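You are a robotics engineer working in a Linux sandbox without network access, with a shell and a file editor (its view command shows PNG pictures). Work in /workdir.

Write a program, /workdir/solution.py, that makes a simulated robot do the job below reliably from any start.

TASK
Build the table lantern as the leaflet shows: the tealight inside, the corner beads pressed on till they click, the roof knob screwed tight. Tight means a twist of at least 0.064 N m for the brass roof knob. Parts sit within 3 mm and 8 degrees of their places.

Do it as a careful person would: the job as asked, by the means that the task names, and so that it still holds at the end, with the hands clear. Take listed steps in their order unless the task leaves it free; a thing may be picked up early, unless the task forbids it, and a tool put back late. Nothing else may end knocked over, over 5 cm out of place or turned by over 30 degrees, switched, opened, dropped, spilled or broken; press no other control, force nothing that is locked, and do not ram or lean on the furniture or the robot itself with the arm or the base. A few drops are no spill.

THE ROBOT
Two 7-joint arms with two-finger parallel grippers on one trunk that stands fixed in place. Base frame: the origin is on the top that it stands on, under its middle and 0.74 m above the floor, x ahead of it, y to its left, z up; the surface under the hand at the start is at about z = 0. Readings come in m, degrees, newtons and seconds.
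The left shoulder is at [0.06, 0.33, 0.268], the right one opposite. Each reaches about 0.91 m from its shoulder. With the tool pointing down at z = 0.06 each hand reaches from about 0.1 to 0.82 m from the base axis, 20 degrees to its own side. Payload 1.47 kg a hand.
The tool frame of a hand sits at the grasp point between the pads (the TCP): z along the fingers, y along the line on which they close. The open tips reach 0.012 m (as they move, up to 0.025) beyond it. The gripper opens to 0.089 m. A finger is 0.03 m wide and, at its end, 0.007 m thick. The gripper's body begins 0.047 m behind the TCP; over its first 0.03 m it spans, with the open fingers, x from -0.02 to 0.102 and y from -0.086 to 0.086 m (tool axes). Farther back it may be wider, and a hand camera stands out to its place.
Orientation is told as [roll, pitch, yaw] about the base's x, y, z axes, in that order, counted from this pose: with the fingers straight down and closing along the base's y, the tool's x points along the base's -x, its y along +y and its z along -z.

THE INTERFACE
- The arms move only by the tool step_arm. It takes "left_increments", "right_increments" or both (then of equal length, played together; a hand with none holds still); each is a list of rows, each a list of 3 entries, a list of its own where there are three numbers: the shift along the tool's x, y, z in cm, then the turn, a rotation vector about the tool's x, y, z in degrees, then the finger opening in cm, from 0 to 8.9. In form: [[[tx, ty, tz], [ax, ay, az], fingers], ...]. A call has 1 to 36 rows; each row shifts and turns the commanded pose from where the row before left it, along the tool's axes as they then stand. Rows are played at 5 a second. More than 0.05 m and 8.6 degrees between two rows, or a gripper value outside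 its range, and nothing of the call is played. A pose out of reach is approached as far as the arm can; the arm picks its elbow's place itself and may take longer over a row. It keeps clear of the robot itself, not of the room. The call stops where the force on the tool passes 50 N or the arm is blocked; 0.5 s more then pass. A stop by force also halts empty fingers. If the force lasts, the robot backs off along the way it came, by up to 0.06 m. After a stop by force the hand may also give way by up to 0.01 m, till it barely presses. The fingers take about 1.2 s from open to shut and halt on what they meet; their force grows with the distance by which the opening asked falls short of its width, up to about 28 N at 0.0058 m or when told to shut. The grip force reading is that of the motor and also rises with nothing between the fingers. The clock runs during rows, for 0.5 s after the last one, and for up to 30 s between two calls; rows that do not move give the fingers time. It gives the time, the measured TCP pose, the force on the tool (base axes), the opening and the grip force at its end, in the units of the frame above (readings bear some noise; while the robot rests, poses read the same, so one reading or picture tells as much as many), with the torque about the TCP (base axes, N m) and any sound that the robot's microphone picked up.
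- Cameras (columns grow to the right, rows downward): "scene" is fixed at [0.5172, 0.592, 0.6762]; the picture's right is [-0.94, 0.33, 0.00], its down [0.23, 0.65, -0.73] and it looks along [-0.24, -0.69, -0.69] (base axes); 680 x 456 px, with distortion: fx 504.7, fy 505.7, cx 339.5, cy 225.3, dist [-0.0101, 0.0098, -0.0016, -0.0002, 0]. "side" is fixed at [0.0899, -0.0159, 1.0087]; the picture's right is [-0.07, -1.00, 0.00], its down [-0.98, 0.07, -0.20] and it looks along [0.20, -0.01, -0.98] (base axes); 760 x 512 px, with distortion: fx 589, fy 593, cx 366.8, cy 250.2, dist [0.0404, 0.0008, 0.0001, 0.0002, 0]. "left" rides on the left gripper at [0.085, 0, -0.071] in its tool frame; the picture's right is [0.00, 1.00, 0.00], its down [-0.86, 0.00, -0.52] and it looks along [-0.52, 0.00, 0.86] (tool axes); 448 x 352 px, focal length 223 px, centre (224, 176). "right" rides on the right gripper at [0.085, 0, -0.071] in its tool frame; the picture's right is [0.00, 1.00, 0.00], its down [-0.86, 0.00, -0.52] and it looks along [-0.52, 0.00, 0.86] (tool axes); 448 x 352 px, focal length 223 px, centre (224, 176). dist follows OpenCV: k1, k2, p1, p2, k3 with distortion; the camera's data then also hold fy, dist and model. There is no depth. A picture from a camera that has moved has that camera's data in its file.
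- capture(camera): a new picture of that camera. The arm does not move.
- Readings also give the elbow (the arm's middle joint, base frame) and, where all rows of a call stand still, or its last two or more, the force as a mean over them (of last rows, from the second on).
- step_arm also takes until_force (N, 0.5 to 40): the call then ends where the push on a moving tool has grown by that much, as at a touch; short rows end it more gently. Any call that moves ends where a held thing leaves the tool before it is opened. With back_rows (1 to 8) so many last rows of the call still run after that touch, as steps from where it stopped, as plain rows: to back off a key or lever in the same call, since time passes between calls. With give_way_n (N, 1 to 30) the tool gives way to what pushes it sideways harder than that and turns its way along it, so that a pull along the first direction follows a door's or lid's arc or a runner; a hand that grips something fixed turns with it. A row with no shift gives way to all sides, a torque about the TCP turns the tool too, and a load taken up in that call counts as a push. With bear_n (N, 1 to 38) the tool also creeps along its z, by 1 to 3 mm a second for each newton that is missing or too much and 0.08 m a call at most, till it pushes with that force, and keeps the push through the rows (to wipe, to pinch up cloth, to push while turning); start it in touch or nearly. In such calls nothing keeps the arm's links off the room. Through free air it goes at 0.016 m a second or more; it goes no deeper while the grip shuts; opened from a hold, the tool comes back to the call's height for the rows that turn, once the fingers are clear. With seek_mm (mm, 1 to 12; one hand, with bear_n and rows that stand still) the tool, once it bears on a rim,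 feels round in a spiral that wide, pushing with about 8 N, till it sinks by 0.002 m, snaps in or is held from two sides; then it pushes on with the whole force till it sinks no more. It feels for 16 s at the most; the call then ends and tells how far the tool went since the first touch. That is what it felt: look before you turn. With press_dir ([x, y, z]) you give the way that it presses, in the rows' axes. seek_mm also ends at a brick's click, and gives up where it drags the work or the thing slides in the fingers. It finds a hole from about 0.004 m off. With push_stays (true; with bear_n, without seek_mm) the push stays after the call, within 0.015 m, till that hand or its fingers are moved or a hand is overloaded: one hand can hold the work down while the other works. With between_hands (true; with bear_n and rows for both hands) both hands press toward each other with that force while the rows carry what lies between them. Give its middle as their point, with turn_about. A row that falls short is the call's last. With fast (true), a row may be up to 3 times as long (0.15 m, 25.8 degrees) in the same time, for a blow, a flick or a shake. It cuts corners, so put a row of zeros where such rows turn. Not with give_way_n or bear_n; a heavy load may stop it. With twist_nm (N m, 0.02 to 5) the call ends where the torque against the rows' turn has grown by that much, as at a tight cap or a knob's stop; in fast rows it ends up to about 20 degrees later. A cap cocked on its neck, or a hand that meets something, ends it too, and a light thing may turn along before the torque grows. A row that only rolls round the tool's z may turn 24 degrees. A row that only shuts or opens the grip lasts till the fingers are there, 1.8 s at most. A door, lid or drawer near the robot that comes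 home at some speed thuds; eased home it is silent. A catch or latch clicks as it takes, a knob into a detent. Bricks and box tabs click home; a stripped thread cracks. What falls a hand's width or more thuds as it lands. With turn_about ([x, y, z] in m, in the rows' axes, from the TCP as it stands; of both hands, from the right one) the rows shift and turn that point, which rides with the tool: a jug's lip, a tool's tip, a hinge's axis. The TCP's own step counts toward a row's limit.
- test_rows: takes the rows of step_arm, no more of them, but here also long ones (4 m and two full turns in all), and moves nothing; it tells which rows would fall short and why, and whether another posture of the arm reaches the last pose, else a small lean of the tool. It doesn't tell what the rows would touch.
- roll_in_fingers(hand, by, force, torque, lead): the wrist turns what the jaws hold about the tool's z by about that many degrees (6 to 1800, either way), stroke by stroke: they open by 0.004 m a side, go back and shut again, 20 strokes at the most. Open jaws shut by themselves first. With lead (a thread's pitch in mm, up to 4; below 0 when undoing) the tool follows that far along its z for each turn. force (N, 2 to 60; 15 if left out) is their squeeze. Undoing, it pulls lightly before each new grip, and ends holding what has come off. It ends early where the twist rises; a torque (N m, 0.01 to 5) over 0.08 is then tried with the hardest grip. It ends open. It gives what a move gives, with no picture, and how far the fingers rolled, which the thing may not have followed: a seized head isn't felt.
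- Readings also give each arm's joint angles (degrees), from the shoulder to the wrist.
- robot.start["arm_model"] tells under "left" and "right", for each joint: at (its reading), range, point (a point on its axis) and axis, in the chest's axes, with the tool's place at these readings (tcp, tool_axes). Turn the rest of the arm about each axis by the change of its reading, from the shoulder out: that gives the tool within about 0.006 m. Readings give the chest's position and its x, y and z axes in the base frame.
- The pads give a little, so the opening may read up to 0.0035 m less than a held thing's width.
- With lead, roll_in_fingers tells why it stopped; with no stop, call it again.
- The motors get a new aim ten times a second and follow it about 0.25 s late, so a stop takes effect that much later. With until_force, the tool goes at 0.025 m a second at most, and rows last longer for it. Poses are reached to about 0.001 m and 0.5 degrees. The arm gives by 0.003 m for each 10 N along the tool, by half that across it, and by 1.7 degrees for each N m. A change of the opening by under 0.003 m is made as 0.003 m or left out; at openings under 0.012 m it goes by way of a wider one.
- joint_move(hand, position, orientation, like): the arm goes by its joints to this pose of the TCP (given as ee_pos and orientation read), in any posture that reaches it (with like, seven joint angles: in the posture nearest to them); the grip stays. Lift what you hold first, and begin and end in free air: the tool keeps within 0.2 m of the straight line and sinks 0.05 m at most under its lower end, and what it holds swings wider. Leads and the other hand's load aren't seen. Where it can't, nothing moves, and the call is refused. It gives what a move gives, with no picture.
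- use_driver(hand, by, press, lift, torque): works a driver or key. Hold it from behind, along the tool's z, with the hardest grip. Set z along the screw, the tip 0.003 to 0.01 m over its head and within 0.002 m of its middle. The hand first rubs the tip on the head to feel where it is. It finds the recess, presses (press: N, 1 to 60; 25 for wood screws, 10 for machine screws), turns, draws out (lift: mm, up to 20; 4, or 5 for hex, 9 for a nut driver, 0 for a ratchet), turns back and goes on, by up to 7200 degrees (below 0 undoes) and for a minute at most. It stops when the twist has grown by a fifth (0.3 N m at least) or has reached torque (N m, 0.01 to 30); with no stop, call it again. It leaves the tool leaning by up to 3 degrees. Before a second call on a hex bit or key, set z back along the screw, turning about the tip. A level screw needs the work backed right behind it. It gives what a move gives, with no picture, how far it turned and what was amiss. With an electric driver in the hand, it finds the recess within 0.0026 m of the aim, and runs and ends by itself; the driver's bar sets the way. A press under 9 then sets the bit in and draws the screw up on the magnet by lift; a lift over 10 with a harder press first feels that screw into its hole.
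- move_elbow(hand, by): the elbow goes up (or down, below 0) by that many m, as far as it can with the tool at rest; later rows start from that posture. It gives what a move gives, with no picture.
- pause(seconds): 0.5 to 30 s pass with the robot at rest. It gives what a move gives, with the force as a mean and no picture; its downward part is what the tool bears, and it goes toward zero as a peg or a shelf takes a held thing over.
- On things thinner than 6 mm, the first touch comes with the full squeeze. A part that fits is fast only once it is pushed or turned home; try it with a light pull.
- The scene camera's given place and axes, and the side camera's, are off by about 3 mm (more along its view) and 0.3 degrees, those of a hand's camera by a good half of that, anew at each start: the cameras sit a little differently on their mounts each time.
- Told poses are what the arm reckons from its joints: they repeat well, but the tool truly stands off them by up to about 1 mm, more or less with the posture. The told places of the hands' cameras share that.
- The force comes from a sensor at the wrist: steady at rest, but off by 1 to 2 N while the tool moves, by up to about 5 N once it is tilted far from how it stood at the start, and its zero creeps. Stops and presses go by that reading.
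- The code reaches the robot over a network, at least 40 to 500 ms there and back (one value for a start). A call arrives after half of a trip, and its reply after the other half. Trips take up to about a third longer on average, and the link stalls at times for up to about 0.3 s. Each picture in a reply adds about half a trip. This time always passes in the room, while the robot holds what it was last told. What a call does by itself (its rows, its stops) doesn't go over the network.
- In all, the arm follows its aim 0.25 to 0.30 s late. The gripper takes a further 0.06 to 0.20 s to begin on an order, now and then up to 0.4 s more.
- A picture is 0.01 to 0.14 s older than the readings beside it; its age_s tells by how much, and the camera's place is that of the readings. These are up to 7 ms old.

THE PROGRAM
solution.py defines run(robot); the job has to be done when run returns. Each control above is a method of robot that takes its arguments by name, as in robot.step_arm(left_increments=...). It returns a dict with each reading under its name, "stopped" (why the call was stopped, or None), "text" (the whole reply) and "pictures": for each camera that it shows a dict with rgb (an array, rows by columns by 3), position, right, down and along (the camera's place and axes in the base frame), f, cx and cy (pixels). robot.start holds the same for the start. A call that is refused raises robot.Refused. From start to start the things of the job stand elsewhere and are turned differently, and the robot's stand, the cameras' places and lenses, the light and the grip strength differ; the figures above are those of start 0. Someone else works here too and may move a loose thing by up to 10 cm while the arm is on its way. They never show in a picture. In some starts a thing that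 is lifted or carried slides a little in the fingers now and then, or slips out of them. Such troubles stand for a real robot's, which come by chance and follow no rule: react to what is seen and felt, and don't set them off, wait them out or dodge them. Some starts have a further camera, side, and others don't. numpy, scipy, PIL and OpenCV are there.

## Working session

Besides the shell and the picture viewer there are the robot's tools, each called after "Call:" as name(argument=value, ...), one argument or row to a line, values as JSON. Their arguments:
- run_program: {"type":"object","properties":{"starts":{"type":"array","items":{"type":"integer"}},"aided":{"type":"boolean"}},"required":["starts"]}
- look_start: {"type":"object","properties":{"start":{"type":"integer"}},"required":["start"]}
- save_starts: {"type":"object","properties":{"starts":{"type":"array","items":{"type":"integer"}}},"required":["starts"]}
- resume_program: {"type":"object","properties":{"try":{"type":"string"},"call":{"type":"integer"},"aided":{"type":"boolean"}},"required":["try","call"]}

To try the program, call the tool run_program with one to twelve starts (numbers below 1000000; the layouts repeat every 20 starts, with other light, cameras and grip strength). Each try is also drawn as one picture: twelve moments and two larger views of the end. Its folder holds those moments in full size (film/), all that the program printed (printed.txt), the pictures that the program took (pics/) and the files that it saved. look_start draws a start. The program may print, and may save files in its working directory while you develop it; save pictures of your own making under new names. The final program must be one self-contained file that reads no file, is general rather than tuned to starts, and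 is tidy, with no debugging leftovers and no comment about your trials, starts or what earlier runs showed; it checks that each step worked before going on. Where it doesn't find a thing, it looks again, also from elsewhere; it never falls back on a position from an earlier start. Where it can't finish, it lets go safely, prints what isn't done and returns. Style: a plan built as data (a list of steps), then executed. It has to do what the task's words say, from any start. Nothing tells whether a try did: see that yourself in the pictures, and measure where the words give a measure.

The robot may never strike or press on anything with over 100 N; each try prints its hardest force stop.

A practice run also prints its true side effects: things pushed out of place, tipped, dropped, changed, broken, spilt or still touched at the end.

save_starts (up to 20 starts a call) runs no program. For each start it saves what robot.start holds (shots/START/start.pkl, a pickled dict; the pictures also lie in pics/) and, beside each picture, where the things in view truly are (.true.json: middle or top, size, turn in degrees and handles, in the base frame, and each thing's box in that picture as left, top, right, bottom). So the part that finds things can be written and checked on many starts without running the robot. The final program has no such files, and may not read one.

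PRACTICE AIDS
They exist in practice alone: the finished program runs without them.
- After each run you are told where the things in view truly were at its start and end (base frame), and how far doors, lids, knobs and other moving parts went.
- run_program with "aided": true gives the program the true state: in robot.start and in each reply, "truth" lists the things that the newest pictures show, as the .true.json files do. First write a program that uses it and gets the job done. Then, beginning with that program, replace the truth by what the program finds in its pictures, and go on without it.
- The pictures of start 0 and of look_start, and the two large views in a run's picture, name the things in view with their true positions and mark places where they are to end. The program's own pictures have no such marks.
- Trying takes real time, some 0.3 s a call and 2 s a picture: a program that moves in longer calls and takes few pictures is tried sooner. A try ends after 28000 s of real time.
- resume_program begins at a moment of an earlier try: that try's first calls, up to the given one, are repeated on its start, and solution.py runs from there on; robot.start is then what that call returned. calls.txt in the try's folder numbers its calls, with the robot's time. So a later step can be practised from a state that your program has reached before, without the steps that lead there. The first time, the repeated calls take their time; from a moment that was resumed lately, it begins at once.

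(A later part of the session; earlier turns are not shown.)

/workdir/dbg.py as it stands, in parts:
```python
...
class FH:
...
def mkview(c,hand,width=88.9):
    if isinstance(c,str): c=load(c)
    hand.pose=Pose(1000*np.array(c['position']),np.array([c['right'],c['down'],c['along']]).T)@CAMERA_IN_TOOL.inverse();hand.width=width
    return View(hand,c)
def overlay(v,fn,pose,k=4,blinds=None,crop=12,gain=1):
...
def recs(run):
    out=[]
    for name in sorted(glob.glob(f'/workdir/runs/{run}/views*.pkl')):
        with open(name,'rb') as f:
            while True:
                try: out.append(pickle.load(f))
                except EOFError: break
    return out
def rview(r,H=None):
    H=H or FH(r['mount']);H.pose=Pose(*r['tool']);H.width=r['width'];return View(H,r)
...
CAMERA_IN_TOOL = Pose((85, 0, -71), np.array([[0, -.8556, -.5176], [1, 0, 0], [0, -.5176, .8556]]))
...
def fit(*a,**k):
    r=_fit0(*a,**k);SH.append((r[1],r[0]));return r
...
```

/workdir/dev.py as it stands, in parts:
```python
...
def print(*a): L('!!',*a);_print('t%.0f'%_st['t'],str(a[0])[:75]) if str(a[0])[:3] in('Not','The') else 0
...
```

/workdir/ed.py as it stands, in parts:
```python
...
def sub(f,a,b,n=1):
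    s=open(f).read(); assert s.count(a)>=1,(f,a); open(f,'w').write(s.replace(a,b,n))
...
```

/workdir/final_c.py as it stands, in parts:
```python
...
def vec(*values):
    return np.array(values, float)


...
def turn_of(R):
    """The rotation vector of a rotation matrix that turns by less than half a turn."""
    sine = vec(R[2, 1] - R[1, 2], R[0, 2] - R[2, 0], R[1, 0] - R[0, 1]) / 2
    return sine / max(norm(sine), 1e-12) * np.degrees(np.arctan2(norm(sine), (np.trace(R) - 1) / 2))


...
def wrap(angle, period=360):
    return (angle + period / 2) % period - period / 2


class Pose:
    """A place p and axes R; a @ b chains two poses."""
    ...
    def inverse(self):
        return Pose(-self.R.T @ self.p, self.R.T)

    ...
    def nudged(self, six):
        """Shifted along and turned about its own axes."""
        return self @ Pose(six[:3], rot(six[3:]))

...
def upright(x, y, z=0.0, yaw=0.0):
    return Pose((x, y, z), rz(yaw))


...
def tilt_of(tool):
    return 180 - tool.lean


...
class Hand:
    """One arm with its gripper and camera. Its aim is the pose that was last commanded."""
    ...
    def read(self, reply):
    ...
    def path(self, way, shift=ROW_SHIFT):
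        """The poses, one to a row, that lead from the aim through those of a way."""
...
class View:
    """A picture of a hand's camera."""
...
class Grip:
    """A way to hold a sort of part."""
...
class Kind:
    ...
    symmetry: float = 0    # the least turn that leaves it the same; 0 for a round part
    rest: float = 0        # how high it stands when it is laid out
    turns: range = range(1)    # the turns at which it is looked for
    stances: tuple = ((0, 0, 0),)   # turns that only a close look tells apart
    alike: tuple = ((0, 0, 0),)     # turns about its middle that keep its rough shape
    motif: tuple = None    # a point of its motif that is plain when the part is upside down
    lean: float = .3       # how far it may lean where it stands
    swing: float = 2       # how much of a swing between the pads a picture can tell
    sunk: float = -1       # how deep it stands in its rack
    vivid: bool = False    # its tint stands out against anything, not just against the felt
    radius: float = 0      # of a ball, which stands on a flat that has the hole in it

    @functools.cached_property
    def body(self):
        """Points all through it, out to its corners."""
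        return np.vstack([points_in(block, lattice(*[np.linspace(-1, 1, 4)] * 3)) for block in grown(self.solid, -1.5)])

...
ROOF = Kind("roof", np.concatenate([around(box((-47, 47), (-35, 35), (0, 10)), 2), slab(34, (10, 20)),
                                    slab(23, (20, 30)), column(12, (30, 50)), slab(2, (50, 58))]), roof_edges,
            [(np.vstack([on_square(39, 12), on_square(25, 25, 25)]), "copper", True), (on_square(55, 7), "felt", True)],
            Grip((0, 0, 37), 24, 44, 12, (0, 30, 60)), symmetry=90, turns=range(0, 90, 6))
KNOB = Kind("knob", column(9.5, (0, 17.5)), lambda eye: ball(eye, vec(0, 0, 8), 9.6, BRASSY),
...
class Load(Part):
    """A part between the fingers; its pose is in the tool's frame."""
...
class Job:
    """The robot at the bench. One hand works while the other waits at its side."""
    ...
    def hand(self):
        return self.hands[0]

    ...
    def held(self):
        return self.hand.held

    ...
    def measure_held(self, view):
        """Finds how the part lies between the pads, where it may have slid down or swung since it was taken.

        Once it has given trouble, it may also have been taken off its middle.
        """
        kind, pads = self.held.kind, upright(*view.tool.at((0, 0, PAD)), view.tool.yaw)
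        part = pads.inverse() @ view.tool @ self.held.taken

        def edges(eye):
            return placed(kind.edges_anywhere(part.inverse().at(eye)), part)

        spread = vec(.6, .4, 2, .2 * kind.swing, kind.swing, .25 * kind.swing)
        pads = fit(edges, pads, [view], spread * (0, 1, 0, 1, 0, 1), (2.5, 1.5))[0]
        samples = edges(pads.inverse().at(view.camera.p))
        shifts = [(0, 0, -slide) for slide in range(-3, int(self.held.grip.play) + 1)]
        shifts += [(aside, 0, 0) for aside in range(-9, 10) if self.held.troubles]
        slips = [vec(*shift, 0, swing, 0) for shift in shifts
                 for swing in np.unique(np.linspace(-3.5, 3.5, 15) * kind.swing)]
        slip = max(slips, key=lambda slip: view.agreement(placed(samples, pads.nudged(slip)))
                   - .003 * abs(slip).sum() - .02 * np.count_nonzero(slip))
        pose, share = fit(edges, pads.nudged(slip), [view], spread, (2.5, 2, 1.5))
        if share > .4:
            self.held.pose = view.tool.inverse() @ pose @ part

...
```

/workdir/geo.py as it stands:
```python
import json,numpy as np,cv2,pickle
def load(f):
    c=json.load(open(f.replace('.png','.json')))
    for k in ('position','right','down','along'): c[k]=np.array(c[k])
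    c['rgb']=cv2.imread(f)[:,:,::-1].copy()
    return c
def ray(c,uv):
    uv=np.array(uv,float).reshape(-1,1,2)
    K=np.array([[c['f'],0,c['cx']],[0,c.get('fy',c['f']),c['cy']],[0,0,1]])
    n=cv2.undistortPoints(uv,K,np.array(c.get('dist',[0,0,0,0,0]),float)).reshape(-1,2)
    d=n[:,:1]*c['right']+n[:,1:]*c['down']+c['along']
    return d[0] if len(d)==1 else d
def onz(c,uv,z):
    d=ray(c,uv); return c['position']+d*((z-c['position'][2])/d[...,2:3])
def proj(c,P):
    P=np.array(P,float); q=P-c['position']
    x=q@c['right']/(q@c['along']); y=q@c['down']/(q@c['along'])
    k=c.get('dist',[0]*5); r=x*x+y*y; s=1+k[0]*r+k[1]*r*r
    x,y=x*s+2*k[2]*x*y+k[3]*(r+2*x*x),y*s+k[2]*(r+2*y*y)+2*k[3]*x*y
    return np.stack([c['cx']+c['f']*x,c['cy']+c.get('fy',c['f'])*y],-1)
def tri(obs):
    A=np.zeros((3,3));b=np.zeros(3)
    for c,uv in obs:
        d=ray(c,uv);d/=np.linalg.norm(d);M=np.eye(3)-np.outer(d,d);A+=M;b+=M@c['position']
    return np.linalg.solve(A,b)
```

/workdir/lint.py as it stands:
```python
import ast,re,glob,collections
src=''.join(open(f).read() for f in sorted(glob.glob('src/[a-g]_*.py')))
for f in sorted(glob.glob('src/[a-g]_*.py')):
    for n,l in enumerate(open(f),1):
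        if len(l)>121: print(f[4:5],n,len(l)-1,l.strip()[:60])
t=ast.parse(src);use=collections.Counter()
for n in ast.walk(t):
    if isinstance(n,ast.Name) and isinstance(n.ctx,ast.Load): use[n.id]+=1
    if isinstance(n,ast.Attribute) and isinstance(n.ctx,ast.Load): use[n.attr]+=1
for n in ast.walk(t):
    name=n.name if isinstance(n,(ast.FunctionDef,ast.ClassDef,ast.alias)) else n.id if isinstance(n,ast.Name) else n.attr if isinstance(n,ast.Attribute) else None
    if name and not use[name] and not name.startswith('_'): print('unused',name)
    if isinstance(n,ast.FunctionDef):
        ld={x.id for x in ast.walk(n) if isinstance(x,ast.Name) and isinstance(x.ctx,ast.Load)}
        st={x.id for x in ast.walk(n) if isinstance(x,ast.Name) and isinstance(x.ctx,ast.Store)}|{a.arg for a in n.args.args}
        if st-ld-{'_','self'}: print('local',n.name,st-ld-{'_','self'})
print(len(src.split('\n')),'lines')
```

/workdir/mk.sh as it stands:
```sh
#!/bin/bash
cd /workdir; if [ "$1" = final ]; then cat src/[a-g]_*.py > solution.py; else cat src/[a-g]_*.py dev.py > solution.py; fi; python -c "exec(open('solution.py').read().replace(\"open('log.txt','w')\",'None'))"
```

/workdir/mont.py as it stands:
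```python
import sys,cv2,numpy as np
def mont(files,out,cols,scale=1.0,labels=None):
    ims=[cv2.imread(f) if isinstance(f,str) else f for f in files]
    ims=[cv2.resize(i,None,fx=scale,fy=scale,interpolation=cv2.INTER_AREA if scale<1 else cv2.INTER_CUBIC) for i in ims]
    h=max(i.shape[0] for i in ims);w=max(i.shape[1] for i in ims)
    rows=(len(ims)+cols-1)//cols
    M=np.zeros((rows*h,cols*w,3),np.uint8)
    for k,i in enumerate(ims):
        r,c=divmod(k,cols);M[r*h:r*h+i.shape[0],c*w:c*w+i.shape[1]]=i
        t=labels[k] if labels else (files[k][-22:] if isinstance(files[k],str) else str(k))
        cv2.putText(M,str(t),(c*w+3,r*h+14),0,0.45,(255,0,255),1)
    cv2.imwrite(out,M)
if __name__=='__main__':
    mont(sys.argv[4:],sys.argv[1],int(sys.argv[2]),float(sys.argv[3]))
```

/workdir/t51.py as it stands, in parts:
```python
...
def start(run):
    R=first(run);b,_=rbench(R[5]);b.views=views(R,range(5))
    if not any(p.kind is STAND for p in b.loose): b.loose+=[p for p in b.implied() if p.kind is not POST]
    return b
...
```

```bash
cd /workdir && cat dev.py; cat dbg.py; grep -l measure_held t*.py e*.py; ls runs/051_start175 runs/053_start9 | head -40; df -h . | tail -1; nproc
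```

```text
# ======== development logging (not part of the final program)
import pickle,time as _time
np.set_printoptions(precision=2,suppress=True,linewidth=200)
_log=open('log.txt','w');_st={'t':0,'n':0,'job':None,'step':''};_print=print
def L(*a): _print('%5.0f'%_st['t'],*a,file=_log,flush=True)
def print(*a): L('!!',*a);_print('t%.0f'%_st['t'],str(a[0])[:75]) if str(a[0])[:3] in('Not','The') else 0
def six(p): return np.r_[p.p,turn_of(rz(-p.yaw)@p.R)[:2],wrap(p.yaw)]
def sixt(p): return np.r_[p.p,turn_of(p.R)]
_read=Hand.read
def read(self,r):
    _read(self,r);_st['t']=r.get('t',0)
    x=[l for l in r['text'].split('\n') if not l.startswith(('left','right','chest','t:','stops so far')) and l.strip()]
    x=' | '.join(x).replace("the force on the tool changed by as much as was asked; the commanded pose now lies on the row's line, as far along as the tool got",'TOUCH')
    if x and 'TOUCH' not in x[-8:]: L('   text',x[:330])
    if self.elbow[2]<330: L('   LOW ELBOW',self.side,self.elbow)
Hand.read=read
def look(self):
    r=self.robot.capture(camera=self.side);pic=r['pictures'][self.side];job=_st['job']
    rec=dict(pic,side=self.side,tool=(self.pose.p,self.pose.R),width=self.width,mount=self.mount,tag=_st['step'][:14],truth=r.get('truth'),t=_st['t'],
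      held=job.held and (job.held.kind.name,job.held.pose.p,job.held.pose.R),lantern=job.bench.lantern and (job.bench.lantern.p,job.bench.lantern.R),
      built=[(p.kind.name,p.pose.p,p.pose.R) for p in job.bench.built],loose=[(p.kind.name,p.pose.p,p.pose.R) for p in job.bench.loose])
    with open('views%02d.pkl'%(_st['n']//60),'ab') as f: pickle.dump(rec,f)
    L('  look',_st['n'],self.side[0],self.pose.p.round(),'yaw %.0f tilt %.0f'%(wrap(self.pose.yaw),tilt_of(self.pose)),'q7 %.0f/%.0f'%(self.joints[6],self.wrist(self.pose)),'elb %.0f'%self.elbow[2],'w %.1f'%self.width);_st['n']+=1
    return View(self,pic)
Hand.look=look
_fit=fit;_shares=[]
def fit(*a,**k):
    r=_fit(*a,**k);_shares.append(r[1]);return r
def _wrap(cls,name,after):
    f=getattr(cls,name)
    def g(self,*a,**k):
        _shares.clear();before=after(self,None,None,*a,**k);r='FAIL'
        try: r=f(self,*a,**k);return r
        finally: after(self,before if before is not None else 0,r,*a,**k)
    setattr(cls,name,g)
def sh(): return 'share %.2f (first %.2f)'%(max(_shares),_shares[0]) if _shares else ''
def a_measure(s,b,r,part,view,**k):
    if b is None: return part.pose
    L('    part',part.kind.name,six(b.inverse()@part.pose)[[0,1,5]],sh(),r or '')
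def a_lantern(s,b,r,*a,**k):
    if b is None: return s.bench.lantern
    L('    lantern',six(s.bench.lantern),sh(),s.hand.mount if k else '',r or '')
def a_held(s,b,r,*a,**k):
    if b is None: return s.held.pose
    P=Pose((0,0,18));L('    held',sixt(P.inverse()@s.held.pose@b.inverse()@P),sh(),r or '')
def a_lower(s,b,r,goal,*a,**k):
    if b is None: return 1
    L('    lower',r if r=='FAIL' else round(r,1),'off',(s.hand.pose.p-goal.p)[:2],'F',s.hand.reply[s.hand.side+'_force'],a,'stop' if s.hand.reply['stopped'] else 'free')
def a_find(s,b,r,kind,*a,**k):
    if b is None: return 1
    L('    find',kind.name,r if r=='FAIL' else [six(p.pose)[[0,1,5]].round().tolist() for p in r])
def a_line(s,b,r,step,goal):
    if b is None: return 1
    if r!='FAIL': L('    host shift',(s.bench.lantern@step.seat).inverse().at((r@s.held.pose).p),sh() and _shares[-1])
_wrap(Job,'measure',a_measure);_wrap(Job,'measure_lantern',a_lantern);_wrap(Job,'measure_held',a_held);_wrap(Job,'lower',a_lower);_wrap(Bench,'find',a_find);_wrap(Job,'line_up',a_line)
for _s in PLAN:
    def _a(job,step,f=_s.action):
        _st['job'],_st['step']=job,step.name;L('==',step.name);return f(job,step)
    _s.action=_a
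_reaches=Hand.reaches
def reaches(self,way):
    r=_reaches(self,way)
    if not r: L('    barred',self.side,way[-1].p.round(),'yaw %.0f tilt %.0f'%(wrap(way[-1].yaw),tilt_of(way[-1])))
    return r
Hand.reaches=reaches
def lie(p): return p if p is None or isinstance(p,str) else '%s c%s lean %.0f z%s y%s %s'%(p.kind.name,p.pose.at(p.kind.middle).round(1),p.pose.lean,p.pose.R[:,2],p.pose.R[:,1],'' if p.hole is None else 'hole tilt %.0f az %.0f'%(np.degrees(np.arccos(-p.hole[2])),heading(p.hole)))
def a_locate(s,b,r,kind,views,*a,**k):
    if b is None: return _time.process_time()
    L('    locate',len(views),lie(r),sh(),'cpu %.1f'%(_time.process_time()-b))
def a_choose(s,b,r,step,parts):
    if b is None: return _time.process_time()
    L('    choose',r if r=='FAIL' else (s.hand.side[0],lie(r[0]),'tilt %.0f/%.0f w%.0f'%(tilt_of(r[0].pose@r[2]),tilt_of(r[2]),r[1].width)),'cpu %.1f'%(_time.process_time()-b))
def a_down(s,b,r,spot):
    if b is None: return 1
    L('    set_down',six(spot),r or '')
_wrap(Bench,'locate',a_locate);_wrap(Job,'choose',a_choose);_wrap(Job,'set_down',a_down)
def a_seat(s,b,r):
    if b is None: return 1
    L('    seat',np.array(_shares),r or '')
def a_room(s,b,r,step,parts):
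    if b is None: return s.bench.lantern
    L('    room',six(b),'->',six(s.bench.lantern),r or '')
_wrap(Job,'check_seat',a_seat);_wrap(Job,'make_room',a_room)
_do=Hand.do
def do(self,c,**k):
    r=_do(self,c,**k);L('    do',c,self.pose.p,'w %.1f'%self.width);return r
Hand.do=do
_move=Hand.move
def move(self,*a,**k):
    a0=self.aim;w0=self.width
    r=_move(self,*a,**k)
    with open('moves.pkl','ab') as f: pickle.dump(dict(t=_st['t'],side=self.side,a0=(a0.p,a0.R),goal=a and (a[-1].p,a[-1].R),pose=(self.pose.p,self.pose.R),stopped=r,k=k,F=self.reply[self.side+'_force'],T=self.reply[self.side+'_ft_torque'],w=self.width,G=self.reply[self.side+'_grip_force'],q=self.joints,elb=self.elbow,held=_st['job'].held and _st['job'].held.kind.name),f)
    if k.get('shift')==4: L('    stroke',a0.p[2].round(1),self.pose.p,'STOP' if r else '',self.reply[self.side+'_force'])
    if 'bear_n' in k: L('    bear',k['bear_n'],self.pose.p,'yaw %.1f'%self.pose.yaw,'twist',self.twist,self.reply[self.side+'_force'])
    return r
Hand.move=move
_route=Job.route
def route(self,goal):
    t=_time.process_time();r=_route(self,goal);_st['route']=_st.get('route',0)+_time.process_time()-t;return r
Job.route=route
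_run=run
def run(robot):
    t0=_time.time()
    try: _run(robot)
    except Exception as e:
        import traceback;L(traceback.format_exc());_print('CRASH',repr(e)[:200],traceback.extract_tb(e.__traceback__)[-1][1:3]);raise SystemExit(1)
    finally: L('real %.0f s cpu %.0f route %.0f'%(_time.time()-t0,_time.process_time(),_st.get('route',0)))
import glob,types,pickle,time
for f in sorted(glob.glob('/workdir/src/[a-g]_*.py')): exec(open(f).read())
from geo import load
from mont import mont
np.set_printoptions(precision=2,suppress=True,linewidth=170)
class FH:
    def __init__(s,mount=None): s.mount=np.zeros(6) if mount is None else np.array(mount,float);s.dazzled=np.False_
def mkview(c,hand,width=88.9):
    if isinstance(c,str): c=load(c)
    hand.pose=Pose(1000*np.array(c['position']),np.array([c['right'],c['down'],c['along']]).T)@CAMERA_IN_TOOL.inverse();hand.width=width
    return View(hand,c)
def overlay(v,fn,pose,k=4,blinds=None,crop=12,gain=1):
    im=cv2.resize(np.clip(v.image[:,:,::-1]*gain,0,255).astype(np.uint8),None,fx=k,fy=k,interpolation=cv2.INTER_CUBIC)
    E=placed(fn(pose.inverse().at(v.camera.p)),pose);P0=v.pixels(E[:,0]);E=E[v.sees(E[:,0],blinds)]
    if not len(E): return im[:50,:50]
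    q,n,ok=v.match(E,1.5);ok=ok>8;P=v.pixels(E[:,0])
    for a,b,o in zip(P,q,ok): cv2.circle(im,tuple(np.round((a+.5)*k-.5).astype(int).tolist()),1,(255,0,0) if o and norm(a-b)<.7 else (0,0,255),-1)
    if crop is None: return im
    a=np.maximum((P.min(0)-crop)*k,0).astype(int);b=((P.max(0)+crop)*k).astype(int)
    return im[a[1]:b[1],a[0]:b[0]]
def six(p): return np.r_[p.p,turn_of(rz(-p.yaw)@p.R)[:2],wrap(p.yaw)]
def recs(run):
    out=[]
    for name in sorted(glob.glob(f'/workdir/runs/{run}/views*.pkl')):
        with open(name,'rb') as f:
            while True:
                try: out.append(pickle.load(f))
                except EOFError: break
    return out
def rview(r,H=None):
    H=H or FH(r['mount']);H.pose=Pose(*r['tool']);H.width=r['width'];return View(H,r)
def sheet(R,cols=4,scale=1,idx=None):
    idx=range(len(R)) if idx is None else idx
    mont([R[i]['rgb'][:,:,::-1].copy() for i in idx],'v/a.png',cols,scale,[f"{i} {R[i]['tag']}" for i in idx])
CAMERA_IN_TOOL = Pose((85, 0, -71), np.array([[0, -.8556, -.5176], [1, 0, 0], [0, -.5176, .8556]]))
KINDS={k.name:k for k in (BASE,DISH,TEALIGHT,POST,RED,YELLOW,GREEN,BLUE,FRAME,BEAD,ROOF,KNOB,RACK,LEAFLET,STAND,SLOTS)}
def rbench(r):
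    b=Bench();b.lantern=r['lantern'] and Pose(*r['lantern']);b.built=[Part(KINDS[n],Pose(p,R)) for n,p,R in r['built']];b.loose=[Part(KINDS[n],Pose(p,R)) for n,p,R in r['loose']]
    return b,r['held'] and Part(KINDS[r['held'][0]],Pose(*r['held'][1:]))
def crop(r,x0,y0,x1,y1,k=3): return cv2.resize(r['rgb'][y0:y1,x0:x1,::-1].copy(),None,fx=k,fy=k,interpolation=cv2.INTER_CUBIC)
def rjob(r,mount=None):
    j=Job.__new__(Job);v=rview(r,FH(mount) if mount is not None else None);j.hands=[v.hand];j.bench,j.held=rbench(r);return j,v
_fit0=fit;SH=[]
def fit(*a,**k):
    r=_fit0(*a,**k);SH.append((r[1],r[0]));return r
def best(): return max(SH,key=lambda a:a[0])
def moves(run):
    out=[]
    with open(glob.glob(f'/workdir/runs/{run}/moves.pkl')[0],'rb') as f:
        while True:
            try: out.append(pickle.load(f))
            except EOFError: return out
def tsix(p): return np.r_[p.p,turn_of(rz(-p.yaw)@p.R@TOOL_DOWN)[:2],wrap(p.yaw)]
def showmoves(run,t0,t1):
    for m in moves(run):
        if t0<=m['t']<=t1: print('%.0f'%m['t'],m['side'][0],'goal',tsix(Pose(*m['goal'])).round(1) if m['goal'] else None,'got',tsix(Pose(*m['pose'])).round(1),m['k'],(m['stopped'] or '')[:30],'F',m['F'],'w %.1f'%m['w'],'q',np.round(m['q']).astype(int),m['elb'].round())
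def sm(run,t0,t1):
    for m in moves(run):
        if t0<=m['t']<=t1: print('%.0f'%m['t'],m['side'][0],'goal',tsix(Pose(*m['goal'])).round(0).astype(int) if m['goal'] else None,'got',tsix(Pose(*m['pose'])).round(0).astype(int),*[f'{k[:5]}={v}' for k,v in m['k'].items() if v is not None],'STOP' if m['stopped'] else '','F',m['F'],'w %.0f'%m['w'],'q7 %.0f'%m['q'][6])
t19.py
t70.py
ed1.py
runs/051_start175:
calls.txt
film
film.png
log.txt
moves.pkl
pics
printed.txt
solution.py
views00.pkl
views01.pkl

runs/053_start9:
calls.txt
film
film.png
log.txt
moves.pkl
pics
printed.txt
solution.py
views00.pkl
views01.pkl
/dev/vda        252G   16G   66G  20% /
2
```

```bash
cd /workdir && cat t70.py; cat ed.py; cp -r src src_054; cat > t81.py <<'E'
exec(open('dbg.py').read())
import os
out=[]
for d in sorted(glob.glob('runs/04[1-9]_*')+glob.glob('runs/05[01]_*')):
    R=recs(os.path.basename(d));prev=None
    for i,r in enumerate(R):
        h=r['held'] and r['held'][0]
        if h=='roof' and prev!='roof': out.append((os.path.basename(d),i,r))
        prev=h
pickle.dump(out,open('roofviews.pkl','wb'));print(len(out))
E
python3 t81.py; grep -A14 "== roof" runs/04[3-9]_*/log.txt runs/05[01]_*/log.txt | grep " held" | awk '{print}' | sed 's/.*runs\///' | cut -c1-120 | awk -F'[][]' '{n=split($2,a," "); if (a[6]>0.6||a[6]<-0.6) print}'
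```

```text
from dbg import *
m=[1.58,-0.83,1.29,-0.21,-0.16,-0.14]
F=sorted((f for f in glob.glob('runs/047_start145/pics/*.png') if '/000_' not in f),key=lambda f:int(f.split('/')[-1].split('_')[0]))
hold=list(holds(Part(GREEN,Pose()),GREEN.grip))[0];ims=[]
for i in (47,49,50,51,68):
  for tr in (0,1):
    j=Job.__new__(Job);v=mkview(F[i],FH(m),3);j.hands=[v.hand];v.hand.held=Load(GREEN,hold.inverse(),None,GREEN.grip,hold.inverse(),True,tr)
    SH.clear();j.measure_held(v);P=Pose((0,0,18));d=P.inverse()@j.held.pose@hold@P
    print(i,tr,d.p,turn_of(d.R),'%.2f'%SH[-1][0]);ims.append(overlay(v,GREEN.edges_anywhere,v.tool@j.held.pose,4,crop=14)[:700])
mont(ims,'v/a.png',10,1,None)
A,B,C,D,E_,F,G=['/workdir/src/%s.py'%n for n in 'a_base b_hand c_view d_parts e_find f_bench g_job'.split()]
def sub(f,a,b,n=1):
    s=open(f).read(); assert s.count(a)>=1,(f,a); open(f,'w').write(s.replace(a,b,n))
def between(f,a,b,new):
    s=open(f).read(); i=s.index(a); j=s.index(b,i); open(f,'w').write(s[:i]+new+s[j:])
95
043_start109/log.txt- 1084     held [ 0.37  0.24  1.27  0.03 -0.   -1.98] share 0.84 (first 0.39) 
044_start116/log.txt-  888     held [ 1.23  0.42  3.31 -0.19  0.84 -0.81] share 0.51 (first 0.20) 
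044_start116/log.txt-  890     held [-0.26 -0.57 -0.27  0.05 -0.44 -0.7 ] share 0.80 (first 0.17) 
049_start153/log.txt-  980     held [ 1.16 -0.17  1.13  0.51  0.3   0.7 ] share 0.56 (first 0.30) 
049_start158/log.txt- 1187     held [ 0.64  0.02  3.31  0.1  -0.17 -1.34] share 0.74 (first 0.28) 
050_start167/log.txt- 1012     held [ 0.23  0.34  2.12 -0.09 -0.03 -1.7 ] share 0.86 (first 0.31) 
```

```bash
cd /workdir && cat > t82.py <<'E'
from dbg import *
import sys
def held_for(pose): return Load(ROOF,pose,None,ROOF.grip,pose,True,0)
def go(v,taken):
    j=Job.__new__(Job);j.hands=[v.hand];v.hand.held=held_for(taken);SH.clear();t=time.process_time();j.measure_held(v)
    P=Pose((0,0,18));d=P.inverse()@j.held.pose@taken.inverse()@P
    return np.r_[d.p,turn_of(d.R),SH[-1][0],time.process_time()-t],j.held.pose
res={}
for run,i,r in pickle.load(open('roofviews.pkl','rb')):
    res[run,i]=go(rview(r),Pose(*r['held'][1:]))[0]
ims=[]
r0=[r for run,i,r in pickle.load(open('roofviews.pkl','rb')) if abs(wrap((Pose(*r['tool'])@Pose(*r['held'][1:])).yaw-Pose(*r['tool']).yaw,90))<1 and tilt_of(Pose(*r['tool']))<2][0]
taken=Pose(*r0['held'][1:])
for s,names in ((192,('732','743','763','824')),(197,('614','624','648'))):
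    for n in names:
        v=mkview(f'runs/054_start{s}/pics/{n}_right.png',FH(),23)
        res[s,n],p=go(v,taken);print(s,n,res[s,n]);ims.append(overlay(v,ROOF.edges_anywhere,v.tool@p,2,crop=14))
mont(ims,'v/a.png',4,1,None)
pickle.dump(res,open(sys.argv[1],'wb'))
E
python3 t82.py old.pkl
python3 - <<'E'
from ed import *
sub(D,'''    sunk: float = -1 ''','''    spin: float = 0        # how much it tends to spin between the pads, being held by a round neck
    sunk: float = -1 ''')
sub(D,"Grip((0, 0, 37), 24, 44, 12, (0, 30, 60)), symmetry=90, turns=range(0, 90, 6))","Grip((0, 0, 37), 24, 44, 12, (0, 30, 60)), symmetry=90, turns=range(0, 90, 6), spin=4)")
sub(G,"where it may have slid down or swung since it was taken.","where it may have slid down, swung or spun since it was taken.")
sub(G,'''        slips = [vec(*shift, 0, swing, 0) for shift in shifts
                 for swing in np.unique(np.linspace(-3.5, 3.5, 15) * kind.swing)]
''','''        turns = np.linspace(-3.5, 3.5, 15)[:, None, None] * np.diag((0, kind.swing, kind.spin))
        slips = [vec(*shift, *turn) for shift in shifts for turn in np.unique(turns.reshape(-1, 3), axis=0)]
''')
sub(G,"pose, share = fit(edges, pads.nudged(slip), [view], spread, (2.5, 2, 1.5))","pose, share = fit(edges, pads.nudged(slip), [view], spread + (0, 0, 0, 0, 0, kind.spin / 4), (2.5, 2, 1.5))")
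E
python3 t82.py new.pkl
python3 - <<'E'
import pickle,numpy as np
np.set_printoptions(precision=2,suppress=True,linewidth=170)
a,b=(pickle.load(open(f,'rb')) for f in('old.pkl','new.pkl'))
for k in a:
    if abs(a[k]-b[k])[:7].max()>.2: print(k,a[k],b[k])
A,B=np.array(list(a.values()))[:95],np.array(list(b.values()))[:95]
print(A.mean(0),B.mean(0),np.median(abs(A),0),np.median(abs(B),0),sep='\n')
for sw,sp in((2,0),(0,0),(.3,0),(2,4)):
    t=np.unique((np.linspace(-3.5,3.5,15)[:,None,None]*np.diag((0,sw,sp))).reshape(-1,3),axis=0);print(len(t),np.array_equal(t[:,1],np.unique(np.linspace(-3.5,3.5,15)*sw)))
E
```

```text
192 732 [-0.    0.    0.    0.    0.    0.    0.21  0.23]
192 743 [-0.    0.    0.    0.    0.    0.    0.21  0.22]
192 763 [-0.    0.    0.    0.    0.    0.    0.25  0.23]
192 824 [-0.    0.    0.    0.    0.    0.    0.27  0.23]
197 614 [-0.    0.    0.    0.    0.    0.    0.28  0.22]
197 624 [-0.    0.    0.    0.    0.    0.    0.3   0.23]
197 648 [-0.    0.    0.    0.    0.    0.    0.35  0.22]
192 732 [-0.    0.    0.    0.    0.    0.    0.22  0.45]
192 743 [-0.    0.    0.    0.    0.    0.    0.18  0.43]
192 763 [-0.    0.    0.    0.    0.    0.    0.25  0.43]
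192 824 [-0.    0.    0.    0.    0.    0.    0.3   0.44]
197 614 [-0.    0.    0.    0.    0.    0.    0.32  0.42]
197 624 [-0.    0.    0.    0.    0.    0.    0.29  0.43]
197 648 [-0.    0.    0.    0.    0.    0.    0.35  0.42]
('041_start91', 97) [ 1.89 -0.06  8.52  0.08  0.36  0.26  0.5   0.21] [ 1.86 -0.18  8.52  0.74  0.    3.36  0.83  0.37]
('043_start109', 112) [ 0.37  0.24  1.27  0.03 -0.   -1.98  0.84  0.23] [ 0.39  0.23  1.22  0.   -0.07 -2.58  0.89  0.44]
('044_start116', 79) [ 1.23  0.42  3.31 -0.19  0.84 -0.81  0.51  0.22] [ 1.38  0.61  3.44 -0.48  0.66 -1.83  0.74  0.4 ]
('049_start153', 97) [ 1.16 -0.17  1.13  0.51  0.3   0.7   0.56  0.2 ] [ 1.15 -0.26  1.28  1.4   0.37  2.23  0.77  0.38]
('049_start158', 105) [ 0.64  0.02  3.31  0.1  -0.17 -1.34  0.74  0.23] [ 0.54 -0.07  3.42 -0.01 -0.27 -2.37  0.84  0.44]
('050_start167', 97) [ 0.23  0.34  2.12 -0.09 -0.03 -1.7   0.86  0.23] [ 0.21  0.34  2.13 -0.13 -0.04 -1.95  0.88  0.44]
[ 0.33  0.07  0.1   0.02 -0.13 -0.01  0.83  0.22]
[ 0.33  0.07  0.1   0.03 -0.13  0.01  0.84  0.4 ]
[0.34 0.14 0.34 0.11 0.27 0.15 0.84 0.22]
[0.34 0.15 0.34 0.13 0.27 0.16 0.85 0.4 ]
15 True
1 True
15 True
29 False
```

View /workdir/v/a.png

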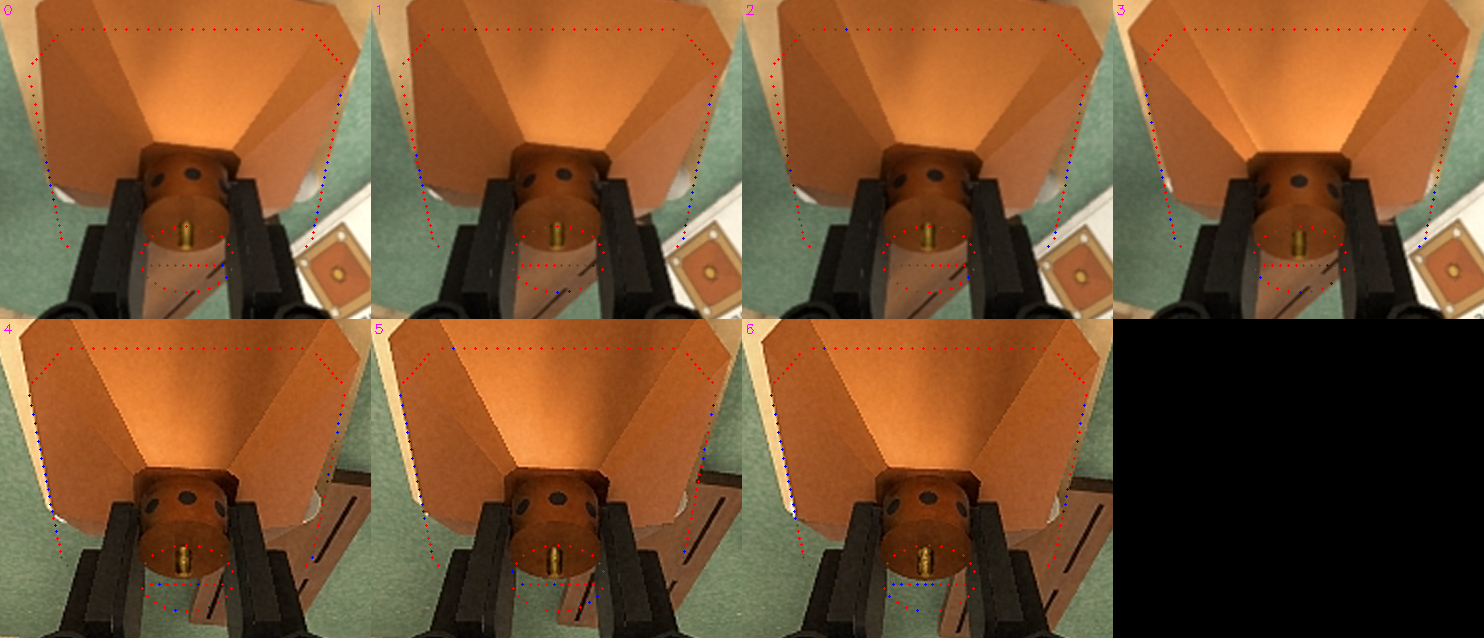

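Call:
save_starts(
  starts=[192,197],
)

```text
shots/192: start.pkl, pics/000_scene.true.json, pics/000_right.true.json, pics/000_left.true.json, pics/000_side.true.json
shots/197: start.pkl, pics/000_scene.true.json, pics/000_right.true.json, pics/000_left.true.json, pics/000_side.true.json
```

```bash
cd /workdir && cat > t83.py <<'E'
import dbg
from dbg import *
import sys
if len(sys.argv)>1: ROOF.spin=0
def go(v,taken):
    j=Job.__new__(Job);j.hands=[v.hand];v.hand.held=Load(ROOF,taken,None,ROOF.grip,taken,True,0);SH.clear();j.measure_held(v)
    P=Pose((0,0,18));d=P.inverse()@j.held.pose@taken.inverse()@P
    return np.r_[d.p,turn_of(d.R),SH[-1][0]],j.held.pose
ims=[]
for s,last,names in ((192,'724',('732','743','763')),(192,'815',('824',)),(197,'604',('614','624','636','648'))):
    st=pickle.load(open(f'shots/{s}/start.pkl','rb'));h=Hand(types.SimpleNamespace(start=st),'right')
    dbg.CAMERA_IN_TOOL=h.pose.inverse()@View(h,st['pictures']['right']).told;print(dbg.CAMERA_IN_TOOL.p)
    v=mkview(f'runs/054_start{s}/pics/{last}_right.png',FH(),44)
    p,sh=max((fit(ROOF.edges,upright(v.tool.p[0],v.tool.p[1],0,v.tool.yaw).nudged((x,0,0,0,0,0)),[v],(3,3,2,.3,.3,4),(8,5,3,2,1.5)) for x in(-4,0,4)),key=lambda r:r[1])
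    taken=v.tool.inverse()@p;print('taken',taken.p,sh,tilt_of(v.tool))
    for n in names:
        v=mkview(f'runs/054_start{s}/pics/{n}_right.png',FH(),23)
        r,p=go(v,taken);print(s,n,r);ims.append(overlay(v,ROOF.edges_anywhere,v.tool@p,2,crop=14))
mont(ims,'v/a.png',4,1,None)
E
python3 t83.py old; python3 t83.py
```

```text
[ 85.77   1.23 -70.75]
taken [13.84  0.35 65.62] 1.0 9.590802866830387
192 732 [ 0.    0.   -0.01  0.    0.    0.    0.38]
192 743 [0.7  0.41 3.09 0.1  0.19 0.3  0.41]
192 763 [ 0.    0.   -0.01  0.    0.    0.    0.35]
[ 85.77   1.23 -70.75]
taken [15.49  1.01 65.08] 0.9714285714285714 10.164820741548226
192 824 [ 0.14 -0.03 -0.44  0.26  0.04 -0.14  0.83]
[ 85.7    0.92 -70.8 ]
taken [17.02 -0.33 62.05] 0.9528301886792453 10.26189888332911
197 614 [-0.03  0.13  1.55  0.06 -1.07  1.22  0.6 ]
197 624 [-0.08  0.1   1.57  0.13 -0.45  1.03  0.63]
197 636 [ 0.    0.15  1.41 -0.12  0.39  1.48  0.58]
197 648 [-0.14  0.09  1.08  0.1  -2.51  1.6   0.68]
[ 85.77   1.23 -70.75]
taken [13.84  0.35 65.62] 1.0 9.590802866830387
192 732 [ 0.94 -0.13  3.12  1.54 -0.01  8.03  0.77]
192 743 [ 0.87 -0.15  3.07  1.62  0.27  8.32  0.79]
192 763 [ 0.76 -0.26  2.81  1.72  0.21  8.59  0.78]
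[ 85.77   1.23 -70.75]
taken [15.49  1.01 65.08] 0.9714285714285714 10.164820741548226
192 824 [ 0.15 -0.03 -0.44  0.27  0.04 -0.14  0.83]
[ 85.7    0.92 -70.8 ]
taken [17.02 -0.33 62.05] 0.9528301886792453 10.26189888332911
197 614 [ 0.41 -0.14  1.22  0.52 -1.01  3.59  0.84]
197 624 [ 0.4   0.    0.93  0.42 -0.38  3.24  0.75]
197 636 [ 0.34 -0.05  1.21  0.35  0.67  3.13  0.85]
197 648 [ 0.31 -0.03  0.72  0.32 -2.48  2.83  0.84]
```

View /workdir/v/a.png

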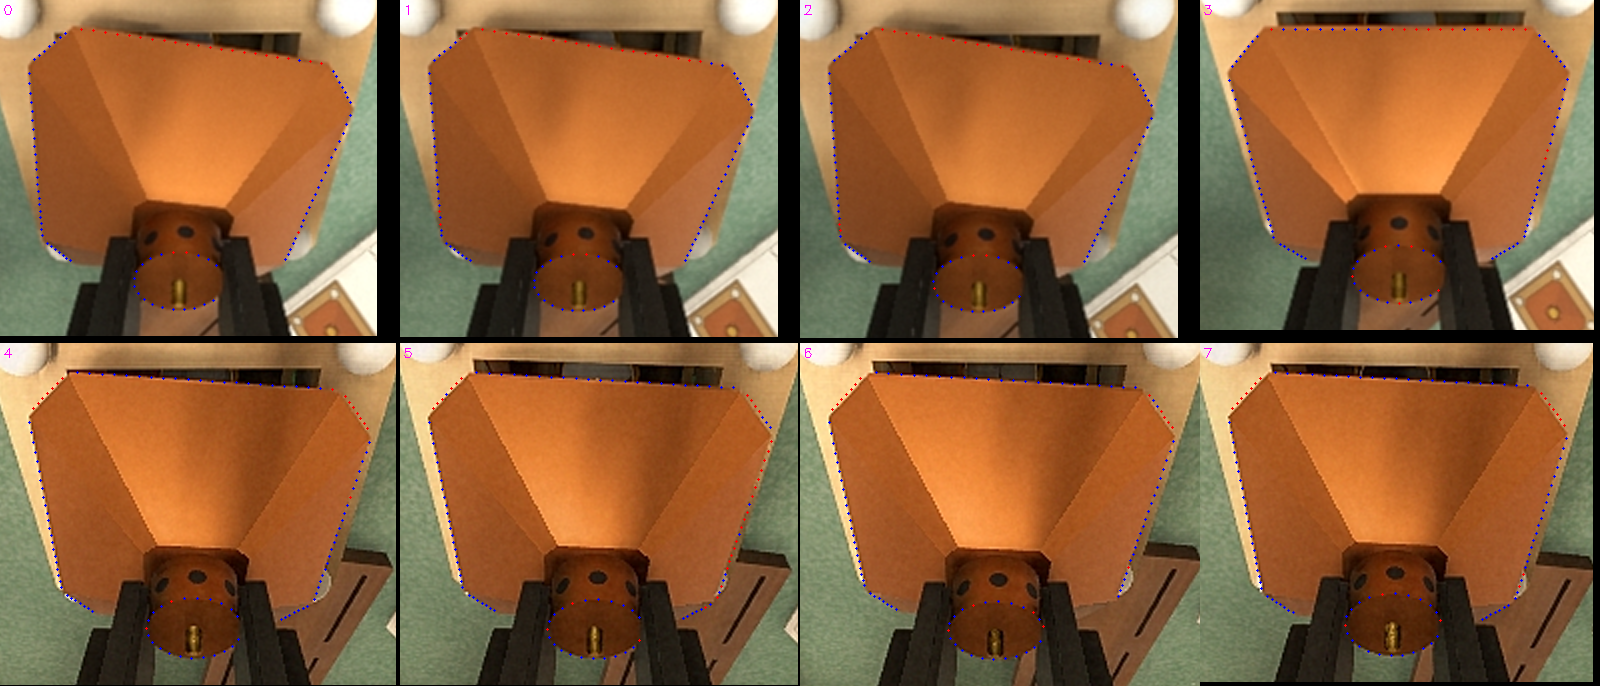

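```bash
cd /workdir && ./mk.sh final && python3 lint.py | tail -8; diff solution.py final_c.py; awk 'length>120' solution.py | wc -l; cp solution.py final_d.py
```

```text
local frame_edges {'eye'}
unused run
unused numpy
local take_stock {'step'}
local calibrate {'step'}
local stand_back {'step'}
1977 lines
627d626
<     spin: float = 0        # how much it tends to spin between the pads, being held by a round neck
762c761
<             Grip((0, 0, 37), 24, 44, 12, (0, 30, 60)), symmetry=90, turns=range(0, 90, 6), spin=4)
---
>             Grip((0, 0, 37), 24, 44, 12, (0, 30, 60)), symmetry=90, turns=range(0, 90, 6))
1488c1487
<         """Finds how the part lies between the pads, where it may have slid down, swung or spun since it was taken.
---
>         """Finds how the part lies between the pads, where it may have slid down or swung since it was taken.
1503,1504c1502,1503
<         turns = np.linspace(-3.5, 3.5, 15)[:, None, None] * np.diag((0, kind.swing, kind.spin))
<         slips = [vec(*shift, *turn) for shift in shifts for turn in np.unique(turns.reshape(-1, 3), axis=0)]
---
>         slips = [vec(*shift, 0, swing, 0) for shift in shifts
>                  for swing in np.unique(np.linspace(-3.5, 3.5, 15) * kind.swing)]
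1507c1506
<         pose, share = fit(edges, pads.nudged(slip), [view], spread + (0, 0, 0, 0, 0, kind.spin / 4), (2.5, 2, 1.5))
---
>         pose, share = fit(edges, pads.nudged(slip), [view], spread, (2.5, 2, 1.5))
0
```

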